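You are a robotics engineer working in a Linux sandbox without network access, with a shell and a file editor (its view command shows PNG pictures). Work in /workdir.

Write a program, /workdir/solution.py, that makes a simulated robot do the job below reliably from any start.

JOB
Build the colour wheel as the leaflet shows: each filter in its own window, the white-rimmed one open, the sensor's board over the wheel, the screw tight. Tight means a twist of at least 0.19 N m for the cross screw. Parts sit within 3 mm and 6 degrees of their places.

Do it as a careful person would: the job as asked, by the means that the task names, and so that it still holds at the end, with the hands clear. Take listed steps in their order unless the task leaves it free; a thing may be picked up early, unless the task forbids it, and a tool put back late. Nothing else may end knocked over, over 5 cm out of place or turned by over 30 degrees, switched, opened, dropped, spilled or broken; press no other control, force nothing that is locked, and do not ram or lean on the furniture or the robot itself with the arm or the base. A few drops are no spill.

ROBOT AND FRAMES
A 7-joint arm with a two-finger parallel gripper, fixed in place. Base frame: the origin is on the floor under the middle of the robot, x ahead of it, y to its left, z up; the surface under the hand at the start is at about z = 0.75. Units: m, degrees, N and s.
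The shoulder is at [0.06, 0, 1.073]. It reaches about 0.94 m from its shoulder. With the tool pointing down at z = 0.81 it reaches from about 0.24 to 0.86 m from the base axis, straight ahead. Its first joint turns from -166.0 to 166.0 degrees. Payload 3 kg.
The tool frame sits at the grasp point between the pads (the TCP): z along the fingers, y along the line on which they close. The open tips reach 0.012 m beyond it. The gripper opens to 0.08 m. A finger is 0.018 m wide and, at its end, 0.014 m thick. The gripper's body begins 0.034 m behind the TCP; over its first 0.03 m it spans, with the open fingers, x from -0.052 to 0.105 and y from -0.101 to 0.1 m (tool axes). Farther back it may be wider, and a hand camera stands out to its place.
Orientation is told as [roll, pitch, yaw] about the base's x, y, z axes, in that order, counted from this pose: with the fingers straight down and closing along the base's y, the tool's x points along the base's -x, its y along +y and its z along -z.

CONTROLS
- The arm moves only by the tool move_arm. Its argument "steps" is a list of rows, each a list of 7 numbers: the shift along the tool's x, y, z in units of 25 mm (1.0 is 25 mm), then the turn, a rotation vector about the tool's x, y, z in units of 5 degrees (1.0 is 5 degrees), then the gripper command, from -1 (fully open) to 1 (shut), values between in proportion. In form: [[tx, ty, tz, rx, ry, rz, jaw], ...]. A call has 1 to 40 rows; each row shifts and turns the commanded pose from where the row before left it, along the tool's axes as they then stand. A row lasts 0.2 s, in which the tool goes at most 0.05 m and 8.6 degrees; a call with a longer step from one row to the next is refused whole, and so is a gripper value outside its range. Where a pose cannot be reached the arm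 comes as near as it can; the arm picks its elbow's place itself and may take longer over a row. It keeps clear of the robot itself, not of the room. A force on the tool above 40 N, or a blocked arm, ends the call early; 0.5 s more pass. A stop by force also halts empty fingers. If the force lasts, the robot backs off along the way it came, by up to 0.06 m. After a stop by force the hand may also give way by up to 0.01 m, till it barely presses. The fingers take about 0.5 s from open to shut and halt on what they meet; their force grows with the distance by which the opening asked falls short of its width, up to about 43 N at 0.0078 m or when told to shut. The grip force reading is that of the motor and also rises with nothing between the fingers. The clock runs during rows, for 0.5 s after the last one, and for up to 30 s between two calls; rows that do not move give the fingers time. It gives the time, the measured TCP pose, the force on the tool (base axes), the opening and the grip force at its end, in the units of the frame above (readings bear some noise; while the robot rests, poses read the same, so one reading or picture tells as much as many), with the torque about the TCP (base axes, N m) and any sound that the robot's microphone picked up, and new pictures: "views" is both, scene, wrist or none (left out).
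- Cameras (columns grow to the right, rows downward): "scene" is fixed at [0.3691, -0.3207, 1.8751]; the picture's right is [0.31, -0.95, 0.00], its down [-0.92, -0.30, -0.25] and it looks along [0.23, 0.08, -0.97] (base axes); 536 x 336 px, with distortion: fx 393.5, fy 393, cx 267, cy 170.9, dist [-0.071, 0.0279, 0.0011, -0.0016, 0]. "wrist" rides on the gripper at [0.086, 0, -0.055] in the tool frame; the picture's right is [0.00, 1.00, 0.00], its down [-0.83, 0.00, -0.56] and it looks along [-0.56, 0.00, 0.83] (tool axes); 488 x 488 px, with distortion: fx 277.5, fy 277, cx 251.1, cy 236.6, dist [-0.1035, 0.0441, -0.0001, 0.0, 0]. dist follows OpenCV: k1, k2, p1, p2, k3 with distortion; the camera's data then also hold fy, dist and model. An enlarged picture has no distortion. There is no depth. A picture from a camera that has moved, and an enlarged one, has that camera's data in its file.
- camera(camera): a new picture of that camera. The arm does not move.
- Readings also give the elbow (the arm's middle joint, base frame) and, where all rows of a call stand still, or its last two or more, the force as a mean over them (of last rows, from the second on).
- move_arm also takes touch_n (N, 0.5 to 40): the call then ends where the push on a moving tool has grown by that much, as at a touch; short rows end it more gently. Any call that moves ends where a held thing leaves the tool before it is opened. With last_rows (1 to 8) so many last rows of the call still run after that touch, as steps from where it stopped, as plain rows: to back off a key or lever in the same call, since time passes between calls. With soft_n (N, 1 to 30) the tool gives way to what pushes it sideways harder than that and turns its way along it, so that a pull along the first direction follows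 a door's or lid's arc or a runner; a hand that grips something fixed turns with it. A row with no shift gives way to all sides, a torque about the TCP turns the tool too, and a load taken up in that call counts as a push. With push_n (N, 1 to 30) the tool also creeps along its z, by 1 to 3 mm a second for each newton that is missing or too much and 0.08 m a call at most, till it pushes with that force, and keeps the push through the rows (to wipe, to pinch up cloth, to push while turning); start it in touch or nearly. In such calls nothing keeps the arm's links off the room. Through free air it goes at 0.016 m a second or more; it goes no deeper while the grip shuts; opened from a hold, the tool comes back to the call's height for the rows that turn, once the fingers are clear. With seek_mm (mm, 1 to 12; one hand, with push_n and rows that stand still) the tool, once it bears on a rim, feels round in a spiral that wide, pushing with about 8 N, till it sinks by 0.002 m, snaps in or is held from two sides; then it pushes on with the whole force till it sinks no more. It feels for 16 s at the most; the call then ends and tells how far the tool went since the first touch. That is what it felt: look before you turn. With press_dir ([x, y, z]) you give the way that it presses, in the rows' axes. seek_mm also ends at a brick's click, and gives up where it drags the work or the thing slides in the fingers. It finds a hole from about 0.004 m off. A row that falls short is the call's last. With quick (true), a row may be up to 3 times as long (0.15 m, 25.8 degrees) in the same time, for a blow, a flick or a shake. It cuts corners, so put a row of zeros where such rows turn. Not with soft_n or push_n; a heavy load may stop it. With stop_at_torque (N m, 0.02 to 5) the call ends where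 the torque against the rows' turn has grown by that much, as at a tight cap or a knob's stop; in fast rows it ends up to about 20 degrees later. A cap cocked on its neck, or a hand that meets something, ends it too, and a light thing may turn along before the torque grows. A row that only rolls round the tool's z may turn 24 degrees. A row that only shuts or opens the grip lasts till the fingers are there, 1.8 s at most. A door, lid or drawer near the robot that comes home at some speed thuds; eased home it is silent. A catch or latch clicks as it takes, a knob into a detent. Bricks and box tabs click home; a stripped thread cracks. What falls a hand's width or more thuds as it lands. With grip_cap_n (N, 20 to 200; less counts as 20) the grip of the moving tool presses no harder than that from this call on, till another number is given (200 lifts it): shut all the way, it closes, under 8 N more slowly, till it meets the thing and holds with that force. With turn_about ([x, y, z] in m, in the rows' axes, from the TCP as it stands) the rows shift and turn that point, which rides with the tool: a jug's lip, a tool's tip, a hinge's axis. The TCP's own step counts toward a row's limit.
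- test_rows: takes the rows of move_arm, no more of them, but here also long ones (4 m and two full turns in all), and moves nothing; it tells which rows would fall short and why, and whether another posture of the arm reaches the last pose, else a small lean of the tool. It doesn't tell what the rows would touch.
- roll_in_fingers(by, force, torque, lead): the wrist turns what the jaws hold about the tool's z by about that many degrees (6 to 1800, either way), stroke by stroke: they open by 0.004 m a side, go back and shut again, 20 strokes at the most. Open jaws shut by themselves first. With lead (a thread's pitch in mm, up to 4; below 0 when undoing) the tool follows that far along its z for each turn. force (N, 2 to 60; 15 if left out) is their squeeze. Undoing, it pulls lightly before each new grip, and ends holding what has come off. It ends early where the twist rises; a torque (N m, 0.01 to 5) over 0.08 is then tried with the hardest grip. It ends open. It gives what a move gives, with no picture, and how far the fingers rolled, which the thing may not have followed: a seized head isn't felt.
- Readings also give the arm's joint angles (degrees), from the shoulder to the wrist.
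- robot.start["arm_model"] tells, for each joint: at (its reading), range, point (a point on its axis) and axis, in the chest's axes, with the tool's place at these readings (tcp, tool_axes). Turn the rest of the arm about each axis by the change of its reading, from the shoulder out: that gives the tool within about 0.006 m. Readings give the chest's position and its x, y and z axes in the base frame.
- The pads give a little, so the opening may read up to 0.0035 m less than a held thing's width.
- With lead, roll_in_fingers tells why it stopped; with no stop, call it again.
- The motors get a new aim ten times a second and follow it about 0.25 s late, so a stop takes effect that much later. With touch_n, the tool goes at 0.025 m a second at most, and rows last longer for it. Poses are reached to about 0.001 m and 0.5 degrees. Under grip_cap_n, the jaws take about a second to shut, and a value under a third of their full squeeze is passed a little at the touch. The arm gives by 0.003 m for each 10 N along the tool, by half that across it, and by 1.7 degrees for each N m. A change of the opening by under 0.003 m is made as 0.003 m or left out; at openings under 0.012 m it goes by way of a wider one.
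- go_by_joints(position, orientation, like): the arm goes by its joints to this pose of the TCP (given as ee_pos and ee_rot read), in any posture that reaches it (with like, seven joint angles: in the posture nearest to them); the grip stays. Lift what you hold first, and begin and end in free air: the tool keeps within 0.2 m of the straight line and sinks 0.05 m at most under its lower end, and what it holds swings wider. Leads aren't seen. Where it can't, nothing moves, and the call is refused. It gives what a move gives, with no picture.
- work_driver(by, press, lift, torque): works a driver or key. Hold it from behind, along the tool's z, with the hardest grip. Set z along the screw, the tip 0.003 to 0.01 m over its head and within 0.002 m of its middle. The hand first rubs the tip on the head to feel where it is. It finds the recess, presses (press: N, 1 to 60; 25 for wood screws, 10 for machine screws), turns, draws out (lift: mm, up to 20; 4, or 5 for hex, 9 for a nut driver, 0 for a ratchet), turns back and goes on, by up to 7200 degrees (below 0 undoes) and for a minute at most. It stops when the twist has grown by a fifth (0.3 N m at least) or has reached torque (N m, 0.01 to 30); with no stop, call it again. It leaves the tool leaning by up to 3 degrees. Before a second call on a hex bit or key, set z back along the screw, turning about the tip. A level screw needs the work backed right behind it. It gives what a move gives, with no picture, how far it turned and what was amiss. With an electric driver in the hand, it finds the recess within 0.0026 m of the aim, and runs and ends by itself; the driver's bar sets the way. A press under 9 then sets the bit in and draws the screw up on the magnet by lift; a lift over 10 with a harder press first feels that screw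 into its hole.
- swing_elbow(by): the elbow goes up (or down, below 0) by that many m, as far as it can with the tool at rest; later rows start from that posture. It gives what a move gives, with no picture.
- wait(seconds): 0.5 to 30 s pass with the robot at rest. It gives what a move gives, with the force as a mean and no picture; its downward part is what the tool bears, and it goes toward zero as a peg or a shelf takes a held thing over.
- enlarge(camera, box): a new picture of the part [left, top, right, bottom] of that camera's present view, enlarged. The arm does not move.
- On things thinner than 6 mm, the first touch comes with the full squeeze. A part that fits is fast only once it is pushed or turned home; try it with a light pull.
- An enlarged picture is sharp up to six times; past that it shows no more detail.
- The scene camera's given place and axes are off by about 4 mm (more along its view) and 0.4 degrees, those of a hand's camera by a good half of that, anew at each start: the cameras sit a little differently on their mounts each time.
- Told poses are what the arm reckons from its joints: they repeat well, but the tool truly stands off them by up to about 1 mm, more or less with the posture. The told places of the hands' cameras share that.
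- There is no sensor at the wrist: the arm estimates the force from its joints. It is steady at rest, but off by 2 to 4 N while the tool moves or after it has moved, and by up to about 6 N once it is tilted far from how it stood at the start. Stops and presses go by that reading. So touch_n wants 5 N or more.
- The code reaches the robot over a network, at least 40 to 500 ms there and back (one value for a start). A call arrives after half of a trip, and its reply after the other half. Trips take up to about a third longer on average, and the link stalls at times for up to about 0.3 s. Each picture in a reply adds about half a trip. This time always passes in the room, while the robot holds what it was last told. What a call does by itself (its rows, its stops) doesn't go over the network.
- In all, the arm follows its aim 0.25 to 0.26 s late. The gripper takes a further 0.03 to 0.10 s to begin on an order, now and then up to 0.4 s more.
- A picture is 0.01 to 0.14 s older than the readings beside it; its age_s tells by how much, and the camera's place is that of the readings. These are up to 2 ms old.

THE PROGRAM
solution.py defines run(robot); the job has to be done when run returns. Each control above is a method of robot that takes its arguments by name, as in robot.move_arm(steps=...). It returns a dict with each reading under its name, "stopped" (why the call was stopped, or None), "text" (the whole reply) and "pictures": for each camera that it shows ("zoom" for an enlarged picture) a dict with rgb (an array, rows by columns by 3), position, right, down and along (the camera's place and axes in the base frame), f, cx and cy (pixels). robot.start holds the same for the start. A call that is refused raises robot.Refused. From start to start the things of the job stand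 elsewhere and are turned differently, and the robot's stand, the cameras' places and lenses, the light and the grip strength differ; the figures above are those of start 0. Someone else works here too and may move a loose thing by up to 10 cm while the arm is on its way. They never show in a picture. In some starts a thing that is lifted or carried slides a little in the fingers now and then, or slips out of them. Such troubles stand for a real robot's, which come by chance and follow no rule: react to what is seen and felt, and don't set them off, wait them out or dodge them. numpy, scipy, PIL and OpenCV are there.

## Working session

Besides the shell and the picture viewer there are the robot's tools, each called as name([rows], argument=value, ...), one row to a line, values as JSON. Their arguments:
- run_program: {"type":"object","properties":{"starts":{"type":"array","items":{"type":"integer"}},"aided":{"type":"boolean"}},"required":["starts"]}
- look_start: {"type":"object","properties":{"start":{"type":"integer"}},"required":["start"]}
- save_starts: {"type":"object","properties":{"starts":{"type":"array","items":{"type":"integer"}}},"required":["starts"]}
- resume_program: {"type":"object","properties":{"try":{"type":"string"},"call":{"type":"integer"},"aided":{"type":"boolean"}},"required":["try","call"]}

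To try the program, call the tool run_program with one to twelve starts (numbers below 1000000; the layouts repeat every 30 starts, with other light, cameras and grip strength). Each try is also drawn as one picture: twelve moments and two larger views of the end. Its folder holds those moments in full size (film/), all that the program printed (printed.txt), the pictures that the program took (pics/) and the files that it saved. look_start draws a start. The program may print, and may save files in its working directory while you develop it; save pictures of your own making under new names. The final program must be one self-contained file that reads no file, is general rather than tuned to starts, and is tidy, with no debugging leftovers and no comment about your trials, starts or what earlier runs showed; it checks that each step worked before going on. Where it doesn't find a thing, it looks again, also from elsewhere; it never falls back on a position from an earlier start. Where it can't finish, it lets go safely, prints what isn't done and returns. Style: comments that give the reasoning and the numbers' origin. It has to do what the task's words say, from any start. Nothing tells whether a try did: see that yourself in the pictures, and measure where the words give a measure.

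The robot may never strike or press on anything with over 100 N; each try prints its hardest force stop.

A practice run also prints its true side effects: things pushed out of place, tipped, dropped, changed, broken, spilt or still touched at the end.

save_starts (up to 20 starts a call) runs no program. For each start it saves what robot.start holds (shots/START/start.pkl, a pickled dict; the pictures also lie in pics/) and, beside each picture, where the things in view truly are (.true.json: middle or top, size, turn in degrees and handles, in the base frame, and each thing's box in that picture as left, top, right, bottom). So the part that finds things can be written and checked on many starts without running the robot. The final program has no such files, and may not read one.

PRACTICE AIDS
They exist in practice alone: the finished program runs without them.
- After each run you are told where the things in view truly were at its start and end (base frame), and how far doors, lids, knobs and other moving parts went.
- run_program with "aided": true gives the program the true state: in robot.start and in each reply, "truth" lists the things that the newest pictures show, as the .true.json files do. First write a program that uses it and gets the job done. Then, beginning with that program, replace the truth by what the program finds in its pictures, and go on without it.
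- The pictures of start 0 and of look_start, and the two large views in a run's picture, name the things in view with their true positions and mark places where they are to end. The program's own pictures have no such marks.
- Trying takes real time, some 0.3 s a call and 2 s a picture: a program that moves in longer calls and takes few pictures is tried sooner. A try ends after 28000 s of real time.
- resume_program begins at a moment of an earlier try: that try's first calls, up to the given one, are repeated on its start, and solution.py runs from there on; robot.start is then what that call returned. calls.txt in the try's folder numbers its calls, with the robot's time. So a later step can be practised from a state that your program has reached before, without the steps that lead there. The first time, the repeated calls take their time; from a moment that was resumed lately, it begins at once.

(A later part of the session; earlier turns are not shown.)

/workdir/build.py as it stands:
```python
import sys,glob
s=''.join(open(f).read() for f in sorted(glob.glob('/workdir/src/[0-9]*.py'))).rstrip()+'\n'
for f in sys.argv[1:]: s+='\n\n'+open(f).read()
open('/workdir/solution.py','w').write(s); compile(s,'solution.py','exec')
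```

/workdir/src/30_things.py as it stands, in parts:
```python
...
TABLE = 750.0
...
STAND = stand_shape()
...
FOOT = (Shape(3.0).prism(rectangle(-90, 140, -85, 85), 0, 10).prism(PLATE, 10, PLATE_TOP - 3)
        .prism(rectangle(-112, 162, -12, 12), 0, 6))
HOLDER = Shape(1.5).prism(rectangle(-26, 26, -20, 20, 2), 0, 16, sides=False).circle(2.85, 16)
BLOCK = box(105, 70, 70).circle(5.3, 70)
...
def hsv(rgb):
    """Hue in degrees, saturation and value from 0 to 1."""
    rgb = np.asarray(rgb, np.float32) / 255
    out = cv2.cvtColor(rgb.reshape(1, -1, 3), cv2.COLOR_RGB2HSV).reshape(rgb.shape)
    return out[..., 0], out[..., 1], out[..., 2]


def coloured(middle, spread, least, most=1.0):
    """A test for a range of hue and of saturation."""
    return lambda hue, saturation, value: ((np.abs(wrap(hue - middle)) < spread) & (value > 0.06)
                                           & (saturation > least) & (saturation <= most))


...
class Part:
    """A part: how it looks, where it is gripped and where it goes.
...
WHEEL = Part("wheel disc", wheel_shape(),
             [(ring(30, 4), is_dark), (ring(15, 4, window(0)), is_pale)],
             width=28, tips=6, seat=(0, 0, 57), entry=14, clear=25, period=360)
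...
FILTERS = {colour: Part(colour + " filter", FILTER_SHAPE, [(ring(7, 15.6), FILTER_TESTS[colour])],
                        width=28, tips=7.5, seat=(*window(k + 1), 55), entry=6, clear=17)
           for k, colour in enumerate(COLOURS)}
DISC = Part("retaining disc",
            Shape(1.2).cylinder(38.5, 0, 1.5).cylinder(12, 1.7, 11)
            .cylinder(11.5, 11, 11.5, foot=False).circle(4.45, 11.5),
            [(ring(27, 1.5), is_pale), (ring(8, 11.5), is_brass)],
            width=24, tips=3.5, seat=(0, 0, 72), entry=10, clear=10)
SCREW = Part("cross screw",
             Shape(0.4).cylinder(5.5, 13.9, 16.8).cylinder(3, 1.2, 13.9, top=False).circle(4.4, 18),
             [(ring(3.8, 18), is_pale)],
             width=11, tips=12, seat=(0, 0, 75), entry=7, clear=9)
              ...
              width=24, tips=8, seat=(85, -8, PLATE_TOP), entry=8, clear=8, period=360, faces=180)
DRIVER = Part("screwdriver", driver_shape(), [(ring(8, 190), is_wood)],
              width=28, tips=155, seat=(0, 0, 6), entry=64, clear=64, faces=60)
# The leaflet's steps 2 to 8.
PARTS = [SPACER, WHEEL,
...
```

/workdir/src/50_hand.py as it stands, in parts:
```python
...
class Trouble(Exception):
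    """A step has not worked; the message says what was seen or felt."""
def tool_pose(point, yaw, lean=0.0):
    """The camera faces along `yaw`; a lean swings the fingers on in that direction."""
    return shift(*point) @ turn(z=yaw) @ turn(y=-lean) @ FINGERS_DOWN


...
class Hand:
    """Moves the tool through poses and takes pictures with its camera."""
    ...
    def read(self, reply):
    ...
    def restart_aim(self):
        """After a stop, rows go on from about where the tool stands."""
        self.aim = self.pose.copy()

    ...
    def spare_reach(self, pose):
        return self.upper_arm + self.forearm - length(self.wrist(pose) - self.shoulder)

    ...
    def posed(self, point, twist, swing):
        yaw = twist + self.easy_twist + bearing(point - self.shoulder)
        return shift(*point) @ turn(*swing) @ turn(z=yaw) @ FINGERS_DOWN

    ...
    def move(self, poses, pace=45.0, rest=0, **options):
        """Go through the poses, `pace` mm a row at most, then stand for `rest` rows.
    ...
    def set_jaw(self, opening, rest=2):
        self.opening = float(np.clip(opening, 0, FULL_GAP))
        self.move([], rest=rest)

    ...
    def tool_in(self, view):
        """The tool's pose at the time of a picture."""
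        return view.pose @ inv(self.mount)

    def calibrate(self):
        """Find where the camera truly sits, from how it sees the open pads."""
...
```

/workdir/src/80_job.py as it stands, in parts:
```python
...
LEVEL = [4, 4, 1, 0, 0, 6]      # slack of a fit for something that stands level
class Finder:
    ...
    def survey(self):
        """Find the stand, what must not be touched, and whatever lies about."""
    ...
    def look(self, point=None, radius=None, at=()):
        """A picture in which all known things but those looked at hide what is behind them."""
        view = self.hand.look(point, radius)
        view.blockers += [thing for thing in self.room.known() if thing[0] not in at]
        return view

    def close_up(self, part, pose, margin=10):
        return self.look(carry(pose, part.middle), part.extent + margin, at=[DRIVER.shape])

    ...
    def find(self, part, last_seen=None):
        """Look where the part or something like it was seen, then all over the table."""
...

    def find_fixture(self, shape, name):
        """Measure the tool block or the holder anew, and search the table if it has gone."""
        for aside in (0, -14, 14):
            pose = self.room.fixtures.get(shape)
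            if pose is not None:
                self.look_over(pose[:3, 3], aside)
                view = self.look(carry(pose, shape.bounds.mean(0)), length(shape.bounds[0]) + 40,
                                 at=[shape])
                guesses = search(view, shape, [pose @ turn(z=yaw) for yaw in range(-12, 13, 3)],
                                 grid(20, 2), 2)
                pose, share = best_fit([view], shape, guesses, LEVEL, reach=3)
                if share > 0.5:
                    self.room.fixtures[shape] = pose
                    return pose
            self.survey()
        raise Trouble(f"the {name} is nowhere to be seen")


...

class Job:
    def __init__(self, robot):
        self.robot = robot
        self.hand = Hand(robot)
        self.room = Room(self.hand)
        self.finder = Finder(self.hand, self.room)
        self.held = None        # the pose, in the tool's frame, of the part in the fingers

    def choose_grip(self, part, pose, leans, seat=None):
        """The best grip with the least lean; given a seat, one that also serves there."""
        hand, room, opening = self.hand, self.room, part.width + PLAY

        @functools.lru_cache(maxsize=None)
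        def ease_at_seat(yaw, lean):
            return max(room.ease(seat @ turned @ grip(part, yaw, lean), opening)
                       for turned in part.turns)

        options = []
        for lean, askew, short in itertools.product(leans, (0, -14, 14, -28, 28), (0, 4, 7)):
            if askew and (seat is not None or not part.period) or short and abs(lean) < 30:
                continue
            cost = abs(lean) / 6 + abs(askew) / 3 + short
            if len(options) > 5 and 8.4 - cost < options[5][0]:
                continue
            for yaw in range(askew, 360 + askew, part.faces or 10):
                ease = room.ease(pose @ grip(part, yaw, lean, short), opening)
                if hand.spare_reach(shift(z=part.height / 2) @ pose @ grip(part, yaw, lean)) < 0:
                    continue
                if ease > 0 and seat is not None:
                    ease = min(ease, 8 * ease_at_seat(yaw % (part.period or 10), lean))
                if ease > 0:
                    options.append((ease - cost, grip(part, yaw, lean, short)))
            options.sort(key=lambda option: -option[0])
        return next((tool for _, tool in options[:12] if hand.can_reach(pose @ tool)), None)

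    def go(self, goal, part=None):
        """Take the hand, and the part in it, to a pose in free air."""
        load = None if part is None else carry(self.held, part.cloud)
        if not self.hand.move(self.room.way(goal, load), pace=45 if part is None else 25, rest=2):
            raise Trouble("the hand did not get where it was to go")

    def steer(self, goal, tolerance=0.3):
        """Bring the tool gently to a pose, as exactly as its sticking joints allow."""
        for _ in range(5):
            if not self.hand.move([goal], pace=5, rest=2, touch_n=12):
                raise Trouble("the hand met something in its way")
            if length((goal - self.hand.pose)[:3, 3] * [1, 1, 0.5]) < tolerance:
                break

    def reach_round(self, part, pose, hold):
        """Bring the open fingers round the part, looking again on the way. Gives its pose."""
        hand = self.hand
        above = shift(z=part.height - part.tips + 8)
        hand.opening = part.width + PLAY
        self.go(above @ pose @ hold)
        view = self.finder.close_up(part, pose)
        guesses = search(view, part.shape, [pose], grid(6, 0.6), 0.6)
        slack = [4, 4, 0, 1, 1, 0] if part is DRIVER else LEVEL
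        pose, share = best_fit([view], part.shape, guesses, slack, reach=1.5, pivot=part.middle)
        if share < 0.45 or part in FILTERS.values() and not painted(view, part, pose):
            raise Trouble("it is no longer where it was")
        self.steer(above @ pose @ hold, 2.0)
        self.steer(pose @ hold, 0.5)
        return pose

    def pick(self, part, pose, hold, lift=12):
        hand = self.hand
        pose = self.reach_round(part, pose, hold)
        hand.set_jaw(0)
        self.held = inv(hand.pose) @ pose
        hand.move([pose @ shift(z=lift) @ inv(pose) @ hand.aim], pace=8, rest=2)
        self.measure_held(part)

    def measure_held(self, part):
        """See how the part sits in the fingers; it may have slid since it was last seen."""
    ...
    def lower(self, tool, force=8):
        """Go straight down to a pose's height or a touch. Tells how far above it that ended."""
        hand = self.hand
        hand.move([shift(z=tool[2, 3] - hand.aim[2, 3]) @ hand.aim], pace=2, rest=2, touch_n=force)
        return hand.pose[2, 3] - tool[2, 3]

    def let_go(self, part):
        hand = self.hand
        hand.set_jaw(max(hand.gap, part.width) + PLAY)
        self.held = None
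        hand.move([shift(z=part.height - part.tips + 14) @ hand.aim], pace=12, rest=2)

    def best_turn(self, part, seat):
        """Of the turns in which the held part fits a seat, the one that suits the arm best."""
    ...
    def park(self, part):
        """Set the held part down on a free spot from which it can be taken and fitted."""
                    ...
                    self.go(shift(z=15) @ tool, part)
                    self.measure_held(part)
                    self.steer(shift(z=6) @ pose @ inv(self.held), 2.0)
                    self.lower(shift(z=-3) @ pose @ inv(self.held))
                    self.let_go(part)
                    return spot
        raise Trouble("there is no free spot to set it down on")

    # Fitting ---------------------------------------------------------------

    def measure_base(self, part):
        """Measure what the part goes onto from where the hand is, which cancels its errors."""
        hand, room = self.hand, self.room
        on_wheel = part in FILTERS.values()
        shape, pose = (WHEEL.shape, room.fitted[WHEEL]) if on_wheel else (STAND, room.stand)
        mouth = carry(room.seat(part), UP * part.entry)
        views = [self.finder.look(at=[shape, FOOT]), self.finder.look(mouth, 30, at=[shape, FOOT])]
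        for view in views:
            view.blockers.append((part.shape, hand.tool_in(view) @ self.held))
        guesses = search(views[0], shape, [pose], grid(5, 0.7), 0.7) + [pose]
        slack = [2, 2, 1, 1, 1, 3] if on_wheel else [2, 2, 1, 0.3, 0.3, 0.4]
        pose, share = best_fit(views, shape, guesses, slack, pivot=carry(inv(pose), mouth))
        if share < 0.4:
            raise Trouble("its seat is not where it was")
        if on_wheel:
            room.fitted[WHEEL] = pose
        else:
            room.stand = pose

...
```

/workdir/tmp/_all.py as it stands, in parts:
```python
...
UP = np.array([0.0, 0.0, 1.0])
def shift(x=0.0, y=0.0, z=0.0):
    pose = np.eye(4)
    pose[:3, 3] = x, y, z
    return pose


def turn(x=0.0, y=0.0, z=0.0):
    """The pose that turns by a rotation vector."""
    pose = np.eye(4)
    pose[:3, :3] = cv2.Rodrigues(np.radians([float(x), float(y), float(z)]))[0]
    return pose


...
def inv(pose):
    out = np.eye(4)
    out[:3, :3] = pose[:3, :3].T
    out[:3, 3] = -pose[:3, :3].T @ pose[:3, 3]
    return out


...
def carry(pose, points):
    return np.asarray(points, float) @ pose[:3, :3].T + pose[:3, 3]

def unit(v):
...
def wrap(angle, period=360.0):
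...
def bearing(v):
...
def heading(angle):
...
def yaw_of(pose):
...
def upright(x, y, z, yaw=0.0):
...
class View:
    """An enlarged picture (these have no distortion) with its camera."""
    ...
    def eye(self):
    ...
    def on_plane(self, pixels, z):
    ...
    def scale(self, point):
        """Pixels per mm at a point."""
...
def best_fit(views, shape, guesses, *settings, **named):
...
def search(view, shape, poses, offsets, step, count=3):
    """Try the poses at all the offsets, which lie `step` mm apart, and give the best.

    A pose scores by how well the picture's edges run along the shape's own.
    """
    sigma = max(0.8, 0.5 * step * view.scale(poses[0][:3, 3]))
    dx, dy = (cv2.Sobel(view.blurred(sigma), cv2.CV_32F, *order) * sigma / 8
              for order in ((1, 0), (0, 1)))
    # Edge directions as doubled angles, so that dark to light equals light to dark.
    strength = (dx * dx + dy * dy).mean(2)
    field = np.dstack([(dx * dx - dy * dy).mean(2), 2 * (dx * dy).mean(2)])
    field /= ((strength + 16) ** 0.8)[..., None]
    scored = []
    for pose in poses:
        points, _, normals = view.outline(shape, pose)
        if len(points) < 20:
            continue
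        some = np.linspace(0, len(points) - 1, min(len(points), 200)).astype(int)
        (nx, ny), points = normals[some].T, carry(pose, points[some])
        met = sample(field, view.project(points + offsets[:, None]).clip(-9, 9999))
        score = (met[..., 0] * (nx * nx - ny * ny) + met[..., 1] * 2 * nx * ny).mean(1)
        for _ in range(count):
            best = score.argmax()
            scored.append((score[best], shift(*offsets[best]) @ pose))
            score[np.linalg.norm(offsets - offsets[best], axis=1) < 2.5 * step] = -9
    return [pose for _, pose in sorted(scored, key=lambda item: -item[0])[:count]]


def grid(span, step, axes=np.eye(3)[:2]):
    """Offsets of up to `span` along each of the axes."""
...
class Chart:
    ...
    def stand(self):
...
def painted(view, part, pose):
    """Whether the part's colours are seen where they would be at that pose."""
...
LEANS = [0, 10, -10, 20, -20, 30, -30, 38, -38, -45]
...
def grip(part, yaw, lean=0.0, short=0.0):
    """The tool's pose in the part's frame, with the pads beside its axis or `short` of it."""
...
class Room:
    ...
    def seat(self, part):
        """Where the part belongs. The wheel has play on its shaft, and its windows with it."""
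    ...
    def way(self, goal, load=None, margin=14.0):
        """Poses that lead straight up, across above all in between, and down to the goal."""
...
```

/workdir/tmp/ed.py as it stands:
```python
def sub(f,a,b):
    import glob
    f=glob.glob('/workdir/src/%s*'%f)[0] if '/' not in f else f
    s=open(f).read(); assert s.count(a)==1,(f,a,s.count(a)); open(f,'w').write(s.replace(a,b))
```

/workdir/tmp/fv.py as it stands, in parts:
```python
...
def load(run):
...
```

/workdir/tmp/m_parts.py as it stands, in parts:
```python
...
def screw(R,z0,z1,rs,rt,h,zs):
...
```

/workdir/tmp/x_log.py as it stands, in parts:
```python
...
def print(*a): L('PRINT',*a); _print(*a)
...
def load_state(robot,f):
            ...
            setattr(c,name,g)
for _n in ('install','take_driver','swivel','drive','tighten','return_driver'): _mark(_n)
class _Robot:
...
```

```bash
cd /workdir && grep -E "TRUTH|OFF|lower|move (6|1[6-9]|2.) " runs/021_start0/log.txt | cut -c1-170
```

```text
 211.9 c64     move 6  (637.5 -418.5 1075.4) (0.3 15.0 -35.9) F (0.1 1.6 2.0) gap 27.2 
 216.3 c67     move 16  (805.2 -539.9 966.5) (0.0 -50.1 -53.7) F (1.4 -0.4 1.8) gap 38.1 
 221.7 c71     move 2  (806.1 -536.1 924.3) (-1.0 -50.3 -52.9) F (2.1 -1.0 1.1) gap 27.2 
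 224.7 c74 OFF taken lean 51.04 pads x -1.91 z 166.98 gap 27.20
 228.7 c77 OFF over holder lean 50.79 pads x -1.72 z 166.95 gap 27.20
 236.0 c81 lower [690.85 -408.83 922.50 36.92 124.92 -17.53] -> 3.65
 236.0 c82 TRUTH in ['cross screwdriver', [0.694, -0.41, 0.853], -93.0, 1, [0.758, 0.948]]
 236.0 c82 TRUTH in ['screw holder', [0.695, -0.411, 0.758], -90.0, 0, [0.75, 0.766]]
 238.3 c83     move 6  (690.4 -407.5 926.0) (-0.3 -50.5 -32.7) F (1.9 -0.2 0.4) gap 29.1 
 238.3 c84 TRUTH loose ['cross screwdriver', [0.694, -0.41, 0.853], -93.0, 1, [0.758, 0.948]]
 238.3 c84 TRUTH loose ['screw holder', [0.695, -0.411, 0.758], -90.0, 0, [0.75, 0.766]]
 240.4 c85     move 6  (690.5 -407.5 926.1) (-0.3 -50.5 -32.7) F (1.6 0.0 0.6) gap 36.2 
 240.4 c86 TRUTH open ['cross screwdriver', [0.694, -0.41, 0.853], -93.0, 1, [0.758, 0.948]]
 240.4 c86 TRUTH open ['screw holder', [0.695, -0.411, 0.758], -90.0, 0, [0.75, 0.766]]
 246.1 c88 TRUTH later ['cross screwdriver', [0.694, -0.41, 0.853], -93.0, 1, [0.758, 0.948]]
 246.1 c88 TRUTH later ['screw holder', [0.695, -0.411, 0.758], -90.0, 0, [0.75, 0.766]]
```

```bash
cd /workdir/tmp && cat > t_hold.py <<'E'
from dev import *
for s in range(30):
    st=pickle.load(open(f'/workdir/shots/{s}/start.pkl','rb')); p=st['pictures']['scene']
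    K=np.array([[p['f'],0,p['cx']],[0,p.get('fy',p['f']),p['cy']],[0,0,1]])
    p=dict(p); p['rgb']=cv2.undistort(np.asarray(p['rgb'],np.uint8),K,np.array(p['dist']))
    v=View(p,np.eye(4)); m=coloured(26,12,.45,.85)(*hsv(v.rgb))
    lab,n=ndimage.label(ndimage.binary_opening(m,np.ones((3,3)))); out=[]
    for i in range(1,n+1):
        ys,xs=np.nonzero(lab==i); P=v.on_plane([xs.mean(),ys.mean()],TABLE+14); a=len(xs)/v.scale(P)**2
        if 1300<a<3600: out.append('H r%.0f b%.0f'%(np.hypot(P[0]-60,P[1]),bearing(P-[60,0,0])))
        if 6000<a<20000:
            P=v.on_plane([xs.mean(),ys.mean()],TABLE+45); out.append('B r%.0f b%.0f'%(np.hypot(P[0]-60,P[1]),bearing(P-[60,0,0])))
    print(s,sorted(out))
class R: pass
r=R(); r.start=st; h=Hand(r)
for z,lean in ((925,0),(945,0),(1000,0),(925,10),(925,50),(925,70),(925,85)):
    print(z,lean,max(x for x in range(500,1200) if h.spare_reach(tool_pose([60+x,0,z],0,lean))>4))
E
python3 t_hold.py
```

```text
0 ['B r923 b-36', 'H r757 b-33']
1 ['B r800 b-82', 'H r1639 b21', 'H r738 b-73']
2 ['B r781 b-38', 'H r729 b-30']
3 ['B r745 b-5', 'H r703 b7', 'H r728 b32']
4 ['B r759 b29', 'H r561 b52', 'H r663 b66', 'H r699 b41']
5 ['B r771 b-34', 'H r761 b-24']
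6 ['B r855 b28', 'H r727 b32']
7 ['B r859 b-31', 'H r733 b-30']
8 ['B r867 b-33', 'H r752 b-24']
9 ['B r811 b26', 'H r719 b32']
10 ['B r872 b-30', 'H r739 b-26']
11 ['B r701 b-16', 'H r639 b-5']
12 ['B r817 b-39', 'H r741 b-29']
13 ['B r887 b14', 'H r774 b21']
14 ['B r889 b-23', 'H r796 b-22']
15 ['B r775 b-31', 'H r561 b4', 'H r684 b-22']
16 ['B r822 b28', 'H r727 b28']
17 ['B r822 b30', 'H r726 b32']
18 ['B r732 b-22', 'H r638 b-14']
19 ['B r798 b21', 'H r727 b32']
20 ['B r870 b-35', 'H r734 b-30']
21 ['B r912 b18', 'H r746 b24']
22 ['B r911 b-41', 'H r785 b-36']
23 ['B r728 b-16', 'H r634 b-6']
24 ['B r874 b-35', 'H r732 b-30']
25 ['B r852 b-38', 'H r726 b-30']
26 ['B r923 b14', 'H r775 b20']
27 ['B r820 b-26', 'H r710 b-17']
28 ['B r852 b-28', 'H r687 b-22']
29 ['B r777 b17', 'H r747 b24']
925 0 800
945 0 798
1000 0 790
925 10 836
925 50 925
925 70 921
925 85 912
```

```bash
cd /workdir && grep -hE " inspect [a-z]| place " runs/010_start*/log.txt | sed -E 's/\[[^]]*\] -> \[[^]]*\]//' | cut -c1-110 | awk '{$1="";$2="";printf "%s%s", $0, (NR%2?" |":"\n")}'; grep -E "roll" runs/01[5-7]*/log.txt | cut -c1-330
```

```text
  place shaft spacer -> 2.23 |  inspect shaft spacer off [-0.07 0.21 -0.13 0.24 0.21 -9.67]
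  place wheel disc -> 0.38 |  inspect wheel disc off [-0.26 -0.20 -1.17 0.46 -0.31 0.95]
  place green filter -> 0.35 |  inspect green filter off [-0.38 -0.21 0.39 0.03 0.30 10.10]
  place yellow filter -> 0.70 |  inspect yellow filter off [0.45 -0.89 0.61 -0.03 -0.13 120.35]
  place orange filter -> 0.73 |  inspect orange filter off [-0.04 -0.14 0.71 -0.10 0.07 120.47]
  place red filter -> 1.45 |  inspect red filter off [-0.41 0.15 0.11 0.24 -0.47 100.16]
  place pink filter -> 1.19 |  inspect pink filter off [-0.29 -0.54 0.41 0.20 -0.20 -159.91]
  place purple filter -> 0.73 |  inspect purple filter off [-0.16 1.08 -0.10 -0.26 0.07 130.32]
  place blue filter -> 0.65 |  inspect blue filter off [-0.81 0.23 0.17 0.25 0.10 120.58]
  place teal filter -> 0.83 |  inspect teal filter off [-0.45 -0.02 0.56 0.80 0.18 -159.69]
  place retaining disc -> 0.56 |  inspect retaining disc off [-0.29 -0.15 -0.38 0.26 -0.28 110.17]
  place cooling fan -> 0.39 |  inspect cooling fan off [-0.50 0.20 -0.51 0.02 -0.11 90.02]
  place home sensor -> 1.98 |  inspect home sensor off [0.04 -0.15 -1.08 -0.26 2.84 -0.09]
  place shaft spacer -> 0.25 |  inspect shaft spacer off [-0.12 0.09 0.20 -0.03 0.06 119.85]
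  place wheel disc -> 1.41 |  inspect wheel disc off [-0.05 -0.12 -0.16 -0.03 -0.00 -0.13]
  place green filter -> 1.25 |  inspect green filter off [-0.99 -0.07 0.31 0.07 -0.07 140.09]
  place yellow filter -> 1.22 |  inspect yellow filter off [0.42 0.22 0.19 0.24 -0.17 119.78]
  place orange filter -> 1.09 |  inspect orange filter off [0.05 0.30 0.66 0.14 -0.25 110.02]
  place pink filter -> 0.95 |  inspect pink filter off [0.30 -0.14 -0.12 -3.16 -1.17 109.89]
  place purple filter -> 1.86 |  inspect purple filter off [0.03 0.21 0.23 0.19 0.10 130.09]
  place blue filter -> 2.16 |  inspect blue filter off [0.05 0.12 0.27 0.16 0.12 110.14]
  place teal filter -> 2.25 |  inspect teal filter off [0.17 -0.33 0.57 -0.01 0.13 -159.93]
  place retaining disc -> 1.34 |  inspect retaining disc off [-0.25 0.30 -0.85 0.23 -0.01 49.82]
  place cooling fan -> 2.03 |  inspect cooling fan off [0.01 -0.03 0.38 -0.07 0.01 89.75]
runs/015_start0/log.txt: 110.6 c48     roll 0 {'by': 720, 'lead': 1.0} (625.6 -199.5 847.0) (0.0 -0.1 -155.3) F (0.3 1.2 1.7) gap 17.9 fingers rolled: 720.0 | strokes: 5
runs/015_start3/log.txt: 124.5 c48     roll 0 {'by': 720, 'lead': 1.0} (674.4 300.0 846.3) (-0.4 -0.2 70.6) F (0.5 0.3 -1.2) gap 17.9 fingers rolled: 720.0 | strokes: 6
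runs/015_start3/log.txt: 180.9 c56     roll 0 {'by': 720, 'lead': 1.0} (674.6 300.2 843.9) (0.2 0.2 70.5) F (-0.6 -0.8 -1.3) gap 17.9 fingers rolled: 720.0 | strokes: 6
runs/016_start3/log.txt: 241.1 c2     roll 0 {'by': 1800, 'lead': 1.0} (674.3 299.9 845.1) (0.6 0.0 36.8) F (0.6 0.4 0.0) gap 17.9 fingers rolled: 724.0 | strokes: 7 | stopped: it turns too hard, or the strokes slip, at about 0.14 N m
runs/016_start3/log.txt: 272.2 c4     roll 0 {'by': 360, 'lead': 1.0, 'torque': 0.15, 'force': 40} (674.7 300.0 844.6) (0.8 0.2 37.1) F (-0.9 0.0 -0.2) gap 17.9 fingers rolled: 360.0 | strokes: 4
runs/016_start3/log.txt: 300.9 c6     roll 0 {'by': 360, 'lead': 1.0, 'torque': 0.22, 'force': 40} (674.6 300.1 844.2) (1.0 0.5 36.9) F (-0.1 -0.4 0.5) gap 17.9 fingers rolled: 360.0 | strokes: 4
runs/016_start3/log.txt: 328.0 c8     roll 0 {'by': 360, 'lead': 1.0, 'torque': 0.3, 'force': 40} (675.1 300.4 843.9) (0.3 0.6 36.6) F (0.1 -1.4 0.4) gap 17.9 fingers rolled: 360.0 | strokes: 4
runs/016_start3/log.txt: 355.6 c10     roll 0 {'by': 360, 'lead': 1.0, 'torque': 0.4, 'force': 40} (674.7 300.2 843.8) (0.3 0.8 36.6) F (-0.2 1.1 -0.2) gap 17.9 fingers rolled: 360.0 | strokes: 4
runs/016_start3/log.txt: 383.1 c12     roll 0 {'by': 360, 'lead': 1.0, 'torque': 0.6, 'force': 40} (674.9 300.2 843.8) (0.3 0.7 36.0) F (0.4 0.0 0.0) gap 17.9 fingers rolled: 360.0 | strokes: 4
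runs/017_start0/log.txt: 130.8 c50     roll 0 {'by': 1080, 'lead': 1.0} (625.2 -200.0 845.5) (-0.7 0.3 -156.4) F (0.9 1.3 0.7) gap 17.9 fingers rolled: 1080.0 | strokes: 7
runs/017_start0/log.txt: 202.4 c58     roll 0 {'by': 1080, 'lead': 1.0} (625.0 -199.9 843.2) (0.2 0.4 -156.2) F (0.3 0.9 1.9) gap 17.0 fingers rolled: 1080.0 | strokes: 7
```

```bash
cd /workdir && python3 - <<'E'
import sys; sys.path.insert(0,'tmp')
from ed import sub
s=open('src/80_job.py').read()
a=s.index('    # Fitting ---')
open('src/80_job.py','w').write(s[:a].rstrip()+'\n\n\n')
sub('80','class Job:\n','class Handler:\n    """Grips parts and moves them about."""\n\n')
sub('80','''            if askew and (seat is not None or not part.period) or short and abs(lean) < 30:
''','''            if abs(askew) > (seat is None) * part.faces / 3 or short and abs(lean) < 30:
''')
sub('80','''        hand.set_jaw(0)
        self.held = inv(hand.pose) @ pose
''','''        hand.set_jaw(0)
        if part.faces:          # pads that meet flat faces askew turn the part square
            pose = pose @ turn(z=wrap(bearing(hold[:3, 1]) - 90, part.faces))
        self.held = inv(hand.pose) @ pose
''')
sub('30','DRIVER = Part("screwdriver"','# It stands square in its block, with two of its handle\'s flats along the block.\nDRIVER = Part("screwdriver"')
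sub('30','# The leaflet\'s steps 2 to 8.','''# The holes in which the screwdriver stands by itself: what they are in, their bottom and mouth.
SOCKETS = {BLOCK: ("tool block", 6.0, 70.0), HOLDER: ("screw holder", 8.0, 16.0)}
# The leaflet's steps 2 to 8.''')
E
cat > src/90_job.py <<'E'
# ----------------------------------------------------------------------------
# The job.
# ----------------------------------------------------------------------------

HEAD = 13.9                 # from the screw's tip to the underside of its head
SCREW_HOME = DISC.seat[2, 3] + DISC.height - HEAD
PITCH = 1.0
TORQUE = 0.3


class Job(Handler):
    """Fits the parts and tightens the screw."""

    def measure_base(self, part):
        """Measure what the part goes onto from where the hand is, which cancels its errors."""
        hand, room = self.hand, self.room
        on_wheel = part in FILTERS.values()
        shape, pose = (WHEEL.shape, room.fitted[WHEEL]) if on_wheel else (STAND, room.stand)
        mouth = carry(room.seat(part), UP * part.entry)
        views = [self.finder.look(at=[shape, FOOT]), self.finder.look(mouth, 30, at=[shape, FOOT])]
        for view in views:
            view.blockers.append((part.shape, hand.tool_in(view) @ self.held))
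        guesses = search(views[0], shape, [pose], grid(5, 0.7), 0.7) + [pose]
        slack = [2, 2, 1, 1, 1, 3] if on_wheel else [2, 2, 1, 0.3, 0.3, 0.4]
        pose, share = best_fit(views, shape, guesses, slack, pivot=carry(inv(pose), mouth))
        if share < 0.4:
            raise Trouble("its seat is not where it was")
        if on_wheel:
            room.fitted[WHEEL] = pose
        else:
            room.stand = pose

    def place(self, part):
        """Lower the held part onto its seat, and aim anew if it catches on the way."""
        room = self.room
        turned = self.best_turn(part, room.seat(part))

        def tool_at(height):
            return room.seat(part) @ shift(z=height) @ turned @ inv(self.held)

        self.go(tool_at(part.clear + 12), part)
        for _ in range(3):
            self.measure_held(part)
            self.measure_base(part)
            self.steer(tool_at(part.clear + 6), 2.0)
            self.steer(tool_at(part.entry + 2.5))
            short = self.lower(tool_at(-0.5))
            if short < 3.5:
                return
            self.hand.move([shift(z=part.clear + 12 - short) @ self.hand.aim], pace=8, rest=2)
        raise Trouble(f"it catches {short:.0f} mm above its seat")

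    def inspect(self, part, guess):
        """The pose of a part that has been let go on the stand."""
        view = self.finder.close_up(part, guess)
        guesses = search(view, part.shape, [guess], grid(8, 0.5, UP[None]), 0.5) + [guess]
        pose, share = best_fit([view], part.shape, guesses, [1, 1, 1, 2, 2, 3 if part.period else 0],
                               reach=1.5, pivot=part.middle)
        if share < 0.4:
            raise Trouble("it is not on its seat")
        return pose

    def fetch(self, part):
        """Get the part into a grip that serves at its seat, setting it down between if need be."""
        last_seen = None
        for _ in range(4):
            pose = self.finder.find(part, last_seen)
            hold = self.choose_grip(part, pose, LEANS if part is SCREW else LEANS[:5],
                                    self.room.seat(part))
            if hold is not None:
                return self.pick(part, pose, hold)
            hold = self.choose_grip(part, pose, LEANS)
            if hold is None:
                break
            self.pick(part, pose, hold)
            last_seen = self.park(part)
        raise Trouble("the hand cannot get at it")

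    def recover(self, part):
        """After a mishap, get the hand into free air with nothing in it."""
        hand = self.hand
        hand.move([shift(z=part.clear + 15) @ hand.aim], pace=8, rest=2)
        if self.held is not None and hand.gap > part.width - 5:
            self.park(part)
        self.held = None

    def install(self, part):
        for _ in range(5):
            try:
                self.fetch(part)
                self.place(part)
                guess = self.hand.pose @ self.held
                self.let_go(part)
                self.room.fitted[part] = self.inspect(part, guess)
                return
            except Trouble as trouble:
                print(f"{part.name}: {trouble}")
                self.recover(part)
        raise Trouble(f"the {part.name} could not be fitted")

    # The screw -------------------------------------------------------------

    def run_down(self):
        """Roll the screw in with the fingertips, till they are about to meet the disc's hub."""
        hand, room = self.hand, self.room
        hold = shift(z=HEAD - SCREW.tips) @ grip(SCREW, 45)
        for _ in range(5):
            height = (inv(room.stand) @ room.fitted[SCREW])[2, 3]
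            turns = (height - SCREW_HOME - 0.8) / PITCH
            if turns < 0.8:
                return
            head = carry(room.fitted.pop(SCREW), UP * HEAD)
            pose = upright(*(head - UP * HEAD), bearing(head - hand.shoulder))
            pose = self.reach_round(SCREW, pose, hold)
            hand.read(self.robot.roll_in_fingers(by=360 * min(turns, 2.5), lead=PITCH))
            hand.restart_aim()
            self.let_go(SCREW)
            room.fitted[SCREW] = self.inspect(SCREW, pose)
        raise Trouble("the screw does not take the thread")

    def draw_driver(self, socket, hold):
        _, bottom, mouth = SOCKETS[socket]
        self.pick(DRIVER, self.room.fixtures[DRIVER.shape], hold, mouth - bottom + 12)
        del self.room.fixtures[DRIVER.shape]

    def stow_driver(self, socket, yaw):
        """Stand the screwdriver in a hole. It is let go only when its tip is at the bottom."""
        name, bottom, mouth = SOCKETS[socket]
        foot = upright(*self.room.fixtures[socket][:3, 3], yaw)

        def tool_at(height):
            return shift(z=height) @ foot @ inv(self.held)

        self.go(tool_at(mouth + 14), DRIVER)
        self.measure_held(DRIVER)
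        self.steer(tool_at(mouth + 3), 0.5)
        if abs(self.lower(tool_at(bottom - 6), 10) - 6) > 3.5:
            raise Trouble(f"the screwdriver does not go into the {name}")
        self.let_go(DRIVER)
        self.room.fixtures[DRIVER.shape] = shift(z=bottom) @ foot

    def grip_on_driver(self, leans):
        pose = self.room.fixtures.pop(DRIVER.shape)
        hold = self.choose_grip(DRIVER, pose, leans)
        self.room.fixtures[DRIVER.shape] = pose
        return hold

    def aim_driver(self):
        hand = self.hand
        head = carry(self.room.fitted[SCREW], UP * SCREW.height)
        tool = hand.posed(head, 0, np.zeros(3))

        def tool_at(height):
            return shift(*(head + UP * height - carry(tool, self.held[:3, 3]))) @ tool

        self.go(tool_at(15), DRIVER)
        self.measure_held(DRIVER)
        self.steer(tool_at(5), 0.6)

    def drive(self):
        hand = self.hand
        for _ in range(6):
            self.aim_driver()
            reply = hand.read(self.robot.work_driver(by=3600, press=10, lift=4, torque=TORQUE))
            hand.restart_aim()
            hand.move([shift(z=15) @ hand.aim], pace=8, rest=2)
            if "twist" in (reply["stopped"] or ""):
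                return

    def tighten(self):
        room = self.room
        block = self.finder.find_fixture(BLOCK, "tool block")
        room.fixtures[DRIVER.shape] = block @ DRIVER.seat
        socket, yaw = BLOCK, yaw_of(block)
        if self.grip_on_driver([0]) is None:
            far = self.grip_on_driver(range(10, 70, 5))
            holder = self.finder.find_fixture(HOLDER, "screw holder")
            socket = HOLDER
            yaw = bearing(holder[:3, 3] - self.hand.shoulder) + 90 - bearing(far[:3, 1])
            self.draw_driver(BLOCK, far)
            self.stow_driver(HOLDER, yaw)
        self.draw_driver(socket, self.grip_on_driver([0]))
        self.drive()
        self.stow_driver(socket, yaw)
        if socket is HOLDER:
            self.draw_driver(HOLDER, far)
            self.stow_driver(BLOCK, yaw_of(block) + wrap(bearing(far[:3, 1]) - 90, 60))


def run(robot):
    job = Job(robot)
    job.hand.calibrate()
    job.finder.survey()
    for part in PARTS:
        job.install(part)
        if part is SCREW:
            job.run_down()
            job.tighten()
E
sed -i "s/for _n in ('install','take_driver','swivel','drive','tighten','return_driver')/for _n in ('install','run_down','drive','tighten','stow_driver','draw_driver')/" tmp/x_log.py
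cat > tmp/x_drv.py <<'E'
PARTS=[SCREW]
E
python3 build.py tmp/x_drv.py tmp/x_log.py
```

```text
(no output)
```

run_program(starts=[26,14])

```text
start 26: the program ran to its end; ended at 233 s after 89 calls; force stops 0; side effects: cw tools pz is still touched; picture: runs/022_start26/film.png
truly, at the start (base frame, m): shaft spacer middle [0.454, 0.491, 0.756], turned -103.0 degrees; wheel disc middle [0.328, 0.57, 0.757], turned 66.0 degrees; red filter middle [0.641, 0.46, 0.758], turned 76.0 degrees; orange filter middle [0.772, -0.08, 0.758], turned -36.0 degrees; yellow filter middle [0.906, 0.125, 0.758], turned -75.0 degrees; green filter middle [0.54, 0.225, 0.758], turned 85.0 degrees; teal filter middle [0.476, 0.171, 0.758], turned -76.0 degrees; blue filter middle [0.649, 0.071, 0.758], turned 92.0 degrees; purple filter middle [0.825, 0.075, 0.758], turned -45.0 degrees; pink filter middle [0.731, 0.444, 0.758], turned -4.0 degrees; retaining disc middle [0.623, 0.568, 0.756], turned -123.0 degrees; home sensor middle [0.425, 0.195, 0.764], turned 81.0 degrees; cooling fan middle [0.365, 0.731, 0.757], turned 9.0 degrees; cross screw middle [0.948, 0.043, 0.759], turned -138.0 degrees
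truly, at the end (base frame, m): shaft spacer middle [0.454, 0.491, 0.756], turned -103.0 degrees; wheel disc middle [0.328, 0.57, 0.757], turned 66.0 degrees; red filter middle [0.641, 0.46, 0.758], turned 76.0 degrees; orange filter middle [0.772, -0.08, 0.758], turned -36.0 degrees; yellow filter middle [0.906, 0.125, 0.758], turned -75.0 degrees; blue filter middle [0.649, 0.071, 0.758], turned 92.0 degrees; purple filter middle [0.825, 0.075, 0.758], turned -45.0 degrees; pink filter middle [0.731, 0.444, 0.758], turned -4.0 degrees; retaining disc middle [0.623, 0.568, 0.756], turned -123.0 degrees; cooling fan middle [0.365, 0.731, 0.757], turned 9.0 degrees; cross screwdriver middle [0.784, 0.27, 0.861], turned -40.0 degrees; screw holder middle [0.781, 0.272, 0.758], turned -45.0 degrees; tool block middle [0.945, 0.234, 0.785], turned -21.0 degrees; leaflet middle [0.819, 0.61, 0.883], turned -47.0 degrees; blue tote middle [1.149, 0.301, 0.8], turned -48.0 degrees
CRASH n stow_driver
    raise Trouble(f"the screwdriver does not go into the {name}")
<run_path>.Trouble: the screwdriver does not go into the screw holder

start 14: the program ran to its end; ended at 220 s after 83 calls; force stops 0; side effects: none; picture: runs/022_start14/film.png
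truly, at the start (base frame, m): shaft spacer middle [0.846, 0.014, 0.756], turned -85.0 degrees; wheel disc middle [0.638, 0.08, 0.757], turned 21.0 degrees; red filter middle [0.696, -0.361, 0.758], turned -114.0 degrees; orange filter middle [0.527, -0.339, 0.758], turned -25.0 degrees; yellow filter middle [0.608, -0.341, 0.758], turned -97.0 degrees; green filter middle [0.885, -0.212, 0.758], turned 156.0 degrees; teal filter middle [0.61, -0.454, 0.758], turned 69.0 degrees; blue filter middle [0.9, -0.121, 0.758], turned 76.0 degrees; purple filter middle [0.612, -0.258, 0.758], turned 14.0 degrees; pink filter middle [0.434, -0.342, 0.758], turned 102.0 degrees; retaining disc middle [0.823, 0.133, 0.756], turned -87.0 degrees; home sensor middle [0.794, 0.228, 0.764], turned 178.0 degrees; cooling fan middle [0.646, 0.344, 0.757], turned 134.0 degrees; cross screw middle [0.541, -0.097, 0.759], turned -86.0 degrees
truly, at the end (base frame, m): shaft spacer middle [0.846, 0.014, 0.756], turned -85.0 degrees; wheel disc middle [0.638, 0.08, 0.757], turned 21.0 degrees; green filter middle [0.885, -0.212, 0.758], turned 156.0 degrees; teal filter middle [0.61, -0.454, 0.758], turned 69.0 degrees; blue filter middle [0.9, -0.121, 0.758], turned 76.0 degrees; retaining disc middle [0.823, 0.133, 0.756], turned -87.0 degrees; home sensor middle [0.794, 0.228, 0.764], turned 178.0 degrees; cooling fan middle [0.646, 0.344, 0.757], turned 134.0 degrees; cross screwdriver middle [0.799, -0.313, 0.853], turned -143.0 degrees; tool block middle [0.882, -0.355, 0.785], turned -108.0 degrees; screw holder middle [0.794, -0.308, 0.758], turned -90.0 degrees; leaflet middle [1.085, -0.087, 0.883], turned -89.0 degrees; blue tote middle [1.075, -0.55, 0.8], turned -93.0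 degrees
CRASH ~~~~~^~~~~~
ValueError: matmul: Input operand 1 does not have enough dimensions (has 0, gufunc core with signature (n?,k),(k,m?)->(n?,m?) requires 1)
```

```bash
cd /workdir; grep -hE "PRINT|choose|lower|roll|work|inspect c|measure_held s|Trouble" runs/022_start*/log.txt | sed -E 's/(inspect [a-z ]*)\[[^]]*\] -> \[[^]]*\]/\1/; s/(choose_grip [a-z ]*).*\] lean/\1 lean/' | cut -c1-200
```

```text
  35.6 c21 choose_grip cross screw  lean -0.00 twist -3.44 spare 305.12
  61.6 c40 lower [725.18 -101.64 847.81 61.92 -167.62 -5.75] -> 0.69
  64.2 c43 inspect cross screw  off [-0.85 0.68 -0.44 0.03 0.14 99.87]
 126.1 c48     roll 0 {'by': 900.0, 'lead': 1.0} (723.9 -100.6 849.8) (-0.2 -0.1 34.6) F (-0.8 1.8 1.9) gap 17.3 fingers rolled: 900.0 | strokes: 7
 128.6 c51 inspect cross screw  off [-0.79 0.83 -2.55 0.12 -0.06 81.27]
 181.0 c56     roll 0 {'by': np.float64(739.5429892743399), 'lead': 1.0} (724.3 -100.3 847.3) (0.2 0.2 15.6) F (-0.9 1.1 1.8) gap 17.3 fingers rolled: 740.0 | strokes: 6
 183.6 c59 inspect cross screw  off [-0.29 1.11 -4.63 -0.01 0.09 81.27]
 188.1 c61 choose_grip screwdriver [882.71 -354.85 755.23 0.00 0.00 72.15] 0 -> None
 188.1 c62 choose_grip screwdriver  lean 40.00 twist -9.44 spare 5.53
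 207.4 c76 measure_held screwdriver -> None [-106.41 -0.31 -132.78 21.01 36.17 57.75] gap 27.40
 210.9 c79 measure_held screwdriver -> None [-106.37 -0.36 -132.86 20.93 36.33 57.78] gap 27.40
 215.9 c81 lower [790.95 -309.16 922.63 28.33 137.50 -10.13] 10 -> 3.57
 219.5 c83 choose_grip screwdriver [794.79 -310.70 758.49 0.00 0.00 37.07] 0 -> None
  44.3 c24 choose_grip cross screw  lean -38.00 twist 122.28 spare 4.40
  78.8 c44 lower [584.19 377.94 850.83 100.37 -108.19 31.86] -> -0.88
  81.4 c47 inspect cross screw  off [-0.37 0.17 -1.65 -0.24 -1.06 -39.93]
 149.7 c56     roll 0 {'by': 900.0, 'lead': 1.0} (583.2 371.1 848.9) (-0.4 0.1 78.9) F (0.1 -0.1 -1.3) gap 17.7 fingers rolled: 900.0 | strokes: 7
 152.3 c59 inspect cross screw  off [-0.77 0.45 -2.78 0.53 -0.10 80.60]
 195.3 c64     roll 0 {'by': np.float64(656.015198719236), 'lead': 1.0} (583.3 370.9 846.1) (0.4 -0.1 -36.7) F (2.1 0.5 0.2) gap 17.7 fingers rolled: 656.0 | strokes: 5
 197.9 c67 inspect cross screw  off [0.90 -0.72 -4.46 -1.10 0.23 80.57]
 203.2 c69 choose_grip screwdriver [945.88 232.59 756.82 0.00 0.00 -20.74] 0 -> None
 203.2 c70 choose_grip screwdriver  lean 50.00 twist -20.40 spare 8.88
 219.7 c80 measure_held screwdriver -> None [-130.27 -1.84 -107.73 -27.76 46.77 -55.43] gap 27.30
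 223.8 c83 measure_held screwdriver -> None [-128.87 -1.52 -109.84 -27.16 45.94 -55.64] gap 27.30
 233.1 c89 lower [777.68 269.28 922.98 -22.89 127.30 11.67] 10 -> 11.57
    raise Trouble(f"the screwdriver does not go into the {name}")
<run_path>.Trouble: the screwdriver does not go into the screw holder
```

```bash
cd /workdir && grep -E "fit#|steer" runs/022_start26/log.txt | tail -14 | cut -c1-150; cd tmp; n=$(grep -c "fit#" ../runs/022_start26/log.txt); K=0.7 python3 fv.py 022_26 $((n-6)) $((n-4)) $((n-2)) $((n-1))
```

```text
  92.3 c55 steer [582.69 372.68 851.01 116.27 -137.41 -0.00] 0.50 -> None miss [-0.38 0.25 -0.14 0.10 0.20 -0.03]
 152.3 c59   fit#18 inspect SCREW.shape 0.91 [583.06 372.85 822.72 0.45 -0.76 35.51]
 154.4 c61   fit#19 reach_round SCREW.shape 0.87 [582.88 372.59 822.78 0.00 0.00 35.49]
 155.9 c62 steer [582.88 372.59 861.28 116.28 -137.40 -0.00] 2.00 -> None miss [0.28 -0.07 -0.17 -0.10 0.20 -0.21]
 157.6 c63 steer [582.88 372.59 848.48 116.28 -137.40 -0.00] 0.50 -> None miss [0.20 0.04 0.43 -0.10 0.20 -0.21]
 197.9 c67   fit#20 inspect SCREW.shape 0.84 [583.42 370.85 821.04 -0.83 0.11 35.48]
 203.2 c69   fit#21 find_fixture BLOCK 0.94 [945.88 232.59 750.82 0.00 0.00 -20.74]
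 206.4 c72   fit#22 find_fixture HOLDER 0.89 [781.95 270.96 751.71 0.00 0.00 134.85]
 211.0 c74   fit#23 reach_round DRIVER.shape 0.68 [941.58 235.73 756.84 0.71 0.15 -20.75]
 212.5 c75 steer [939.83 232.15 967.05 -43.76 123.62 21.36] 2.00 -> None miss [-0.20 -0.04 0.41 -0.08 0.03 0.11]
 215.5 c76 steer [939.83 232.15 924.75 -43.76 123.62 21.36] 0.50 -> None miss [-0.02 0.23 0.35 -0.08 0.13 0.11]
 219.7 c80   fit#24 measure_held DRIVER.shape 0.80 [938.80 230.65 831.36 -1.34 1.22 -20.71]
 223.8 c83   fit#25 measure_held DRIVER.shape 0.85 [784.00 270.95 780.80 0.63 -0.97 -39.21]
 231.1 c88 steer [777.68 269.28 939.98 -22.89 127.30 11.67] 0.50 -> None miss [-0.71 -0.35 -0.03 0.11 0.01 0.05]
```

View /workdir/tmp/a.png

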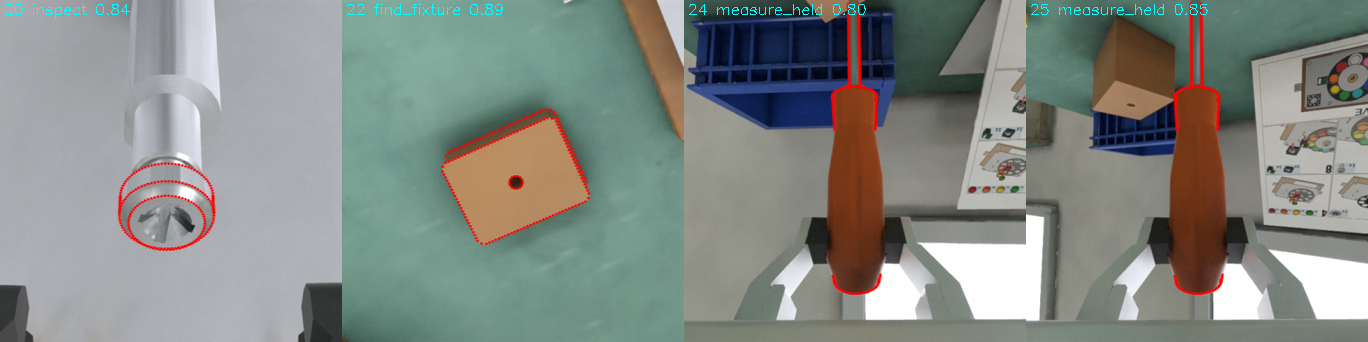

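```bash
cd /workdir && python3 - <<'E'
import sys; sys.path.insert(0,'tmp')
from ed import sub
sub('80','''        view = self.finder.close_up(part, pose)
        guesses = search(view, part.shape, [pose], grid(6, 0.6), 0.6)
        slack = [4, 4, 0, 1, 1, 0] if part is DRIVER else LEVEL
        pose, share = best_fit([view], part.shape, guesses, slack, reach=1.5, pivot=part.middle)
        if share < 0.45 or part in FILTERS.values() and not painted(view, part, pose):
            raise Trouble("it is no longer where it was")
''','''        pose = self.finder.confirm(part, pose)
''')
sub('80','''    def find_fixture(self''','''    def confirm(self, part, pose):
        """Measure a part from close by, just before it is gripped."""
        view = self.close_up(part, pose)
        if part is DRIVER:      # its tip is in a hole, in which it can lean by some 4 degrees
            leaning = [upright(*pose[:3, 3], yaw_of(pose)) @ turn(*by) for by in grid(6, 0.6)]
            guesses = search(view, part.shape, leaning, np.zeros((1, 3)), 2)
            pose, share = best_fit([view], part.shape, guesses, [0, 0, 0, 2, 2, 0])
        else:
            guesses = search(view, part.shape, [pose], grid(6, 0.6), 0.6)
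            pose, share = best_fit([view], part.shape, guesses, LEVEL, 1.5, part.middle)
        if share < 0.45 or part in FILTERS.values() and not painted(view, part, pose):
            raise Trouble("it is no longer where it was")
        return pose

    def find_fixture(self''')
s=open('src/90_job.py').read()
a=s.index('    def stow_driver'); b=s.index('    def grip_on_driver')
s=s[:a]+'''    def stow_driver(self, socket, yaw):
        """Stand the screwdriver in a hole. It is let go only when its tip is at the bottom."""
        hand = self.hand
        name, bottom, mouth = SOCKETS[socket]
        foot = upright(*self.room.fixtures[socket][:2, 3], TABLE, yaw)
        self.go(shift(z=mouth + 14) @ foot @ inv(self.held), DRIVER)
        self.measure_held(DRIVER)
        # In a leaning grip the camera sees poorly how far off the tip is: feel along that line.
        line = unit(np.cross(hand.pose[:3, 1], UP))
        for aside in (0, -2.5, 2.5, -5, 5, -7.5, 7.5):
            tool = shift(*(aside * line)) @ foot @ inv(self.held)
            self.steer(shift(z=mouth + 5) @ tool, 0.6)
            if abs(self.lower(shift(z=bottom - 7) @ tool) - 7) < 4:
                break
            hand.move([shift(z=tool[2, 3] + mouth + 5 - hand.aim[2, 3]) @ hand.aim], pace=5)
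        else:
            raise Trouble(f"the screwdriver does not go into the {name}")
        pose = shift(z=bottom) @ foot
        if socket is HOLDER:
            # It would fall to one side in the shallow hole. Lean it gently to the near side.
            leaning = turn(*(3 * heading(bearing(pose[:3, 3] - hand.shoulder) - yaw - 90)))
            hand.move([pose @ leaning @ inv(pose) @ hand.aim], pace=3, rest=2)
            pose = pose @ leaning
        self.let_go(DRIVER)
        self.room.fixtures[DRIVER.shape] = pose

'''+s[b:]
open('src/90_job.py','w').write(s)
sub('40','''        for _ in range(count):
            best = score.argmax()''','''        for _ in range(min(count, len(offsets))):
            best = score.argmax()''')
E
grep -h ">>> tighten" runs/022*/log.txt
cat > tmp/mk.sh <<'E'
#!/bin/bash
# mk.sh run/state "python code"
printf "def run(robot):\n    job=load_state(robot,'$1'); h=job.hand; room=job.room\n    $2\n" > /workdir/tmp/x_res.py
cd /workdir; python3 build.py tmp/x_res.py tmp/x_log.py
E
cat > tmp/lg.sh <<'E'
#!/bin/bash
# lg.sh run pattern [width]
grep -hE "$2" /workdir/runs/${1/_/_start}/log.txt | sed -E 's/(inspect [a-z ]*)\[[^]]*\] -> \[[^]]*\]/\1/; s/(choose_grip [a-z ]*).*\] lean/\1 lean/; s/lower \[[^]]*\]/lower/; s/ +/ /g' | cut -c1-${3:-170}
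E
chmod +x tmp/*.sh; tmp/mk.sh 022_start14/state_59.pkl "job.tighten()"
```

```text
 183.6 c59 >>> tighten
 197.9 c67 >>> tighten
```

resume_program(try="022_start14", call=59)

```text
start 14: the program ran to its end; ended at 388 s after 76 calls; force stops 0; side effects: none; picture: runs/023_start14/film.png
truly, at the start (base frame, m): shaft spacer middle [0.846, 0.014, 0.756], turned -85.0 degrees; wheel disc middle [0.638, 0.08, 0.757], turned 21.0 degrees; red filter middle [0.696, -0.361, 0.758], turned -114.0 degrees; orange filter middle [0.527, -0.339, 0.758], turned -25.0 degrees; yellow filter middle [0.608, -0.341, 0.758], turned -97.0 degrees; green filter middle [0.885, -0.212, 0.758], turned 156.0 degrees; teal filter middle [0.61, -0.454, 0.758], turned 69.0 degrees; blue filter middle [0.9, -0.121, 0.758], turned 76.0 degrees; purple filter middle [0.612, -0.258, 0.758], turned 14.0 degrees; pink filter middle [0.434, -0.342, 0.758], turned 102.0 degrees; retaining disc middle [0.823, 0.133, 0.756], turned -87.0 degrees; home sensor middle [0.794, 0.228, 0.764], turned 178.0 degrees; cooling fan middle [0.646, 0.344, 0.757], turned 134.0 degrees; cross screw middle [0.541, -0.097, 0.759], turned -86.0 degrees
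truly, at the end (base frame, m): shaft spacer middle [0.846, 0.014, 0.756], turned -85.0 degrees; wheel disc middle [0.638, 0.08, 0.757], turned 21.0 degrees; red filter middle [0.696, -0.361, 0.758], turned -114.0 degrees; orange filter middle [0.527, -0.339, 0.758], turned -25.0 degrees; yellow filter middle [0.608, -0.341, 0.758], turned -97.0 degrees; green filter middle [0.885, -0.212, 0.758], turned 156.0 degrees; blue filter middle [0.9, -0.121, 0.758], turned 76.0 degrees; purple filter middle [0.612, -0.258, 0.758], turned 14.0 degrees; pink filter middle [0.434, -0.342, 0.758], turned 102.0 degrees; retaining disc middle [0.823, 0.133, 0.756], turned -87.0 degrees; home sensor middle [0.794, 0.228, 0.764], turned 178.0 degrees; cooling fan middle [0.646, 0.344, 0.757], turned 134.0 degrees; cross screwdriver middle [0.884, -0.353, 0.851], turned -108.0 degrees; tool block middle [0.882, -0.355, 0.785], turned -108.0 degrees; screw holder middle [0.794, -0.309, 0.758], turned -91.0 degrees; blue tote middle [1.075, -0.55, 0.8], turned -93.0 degrees
```

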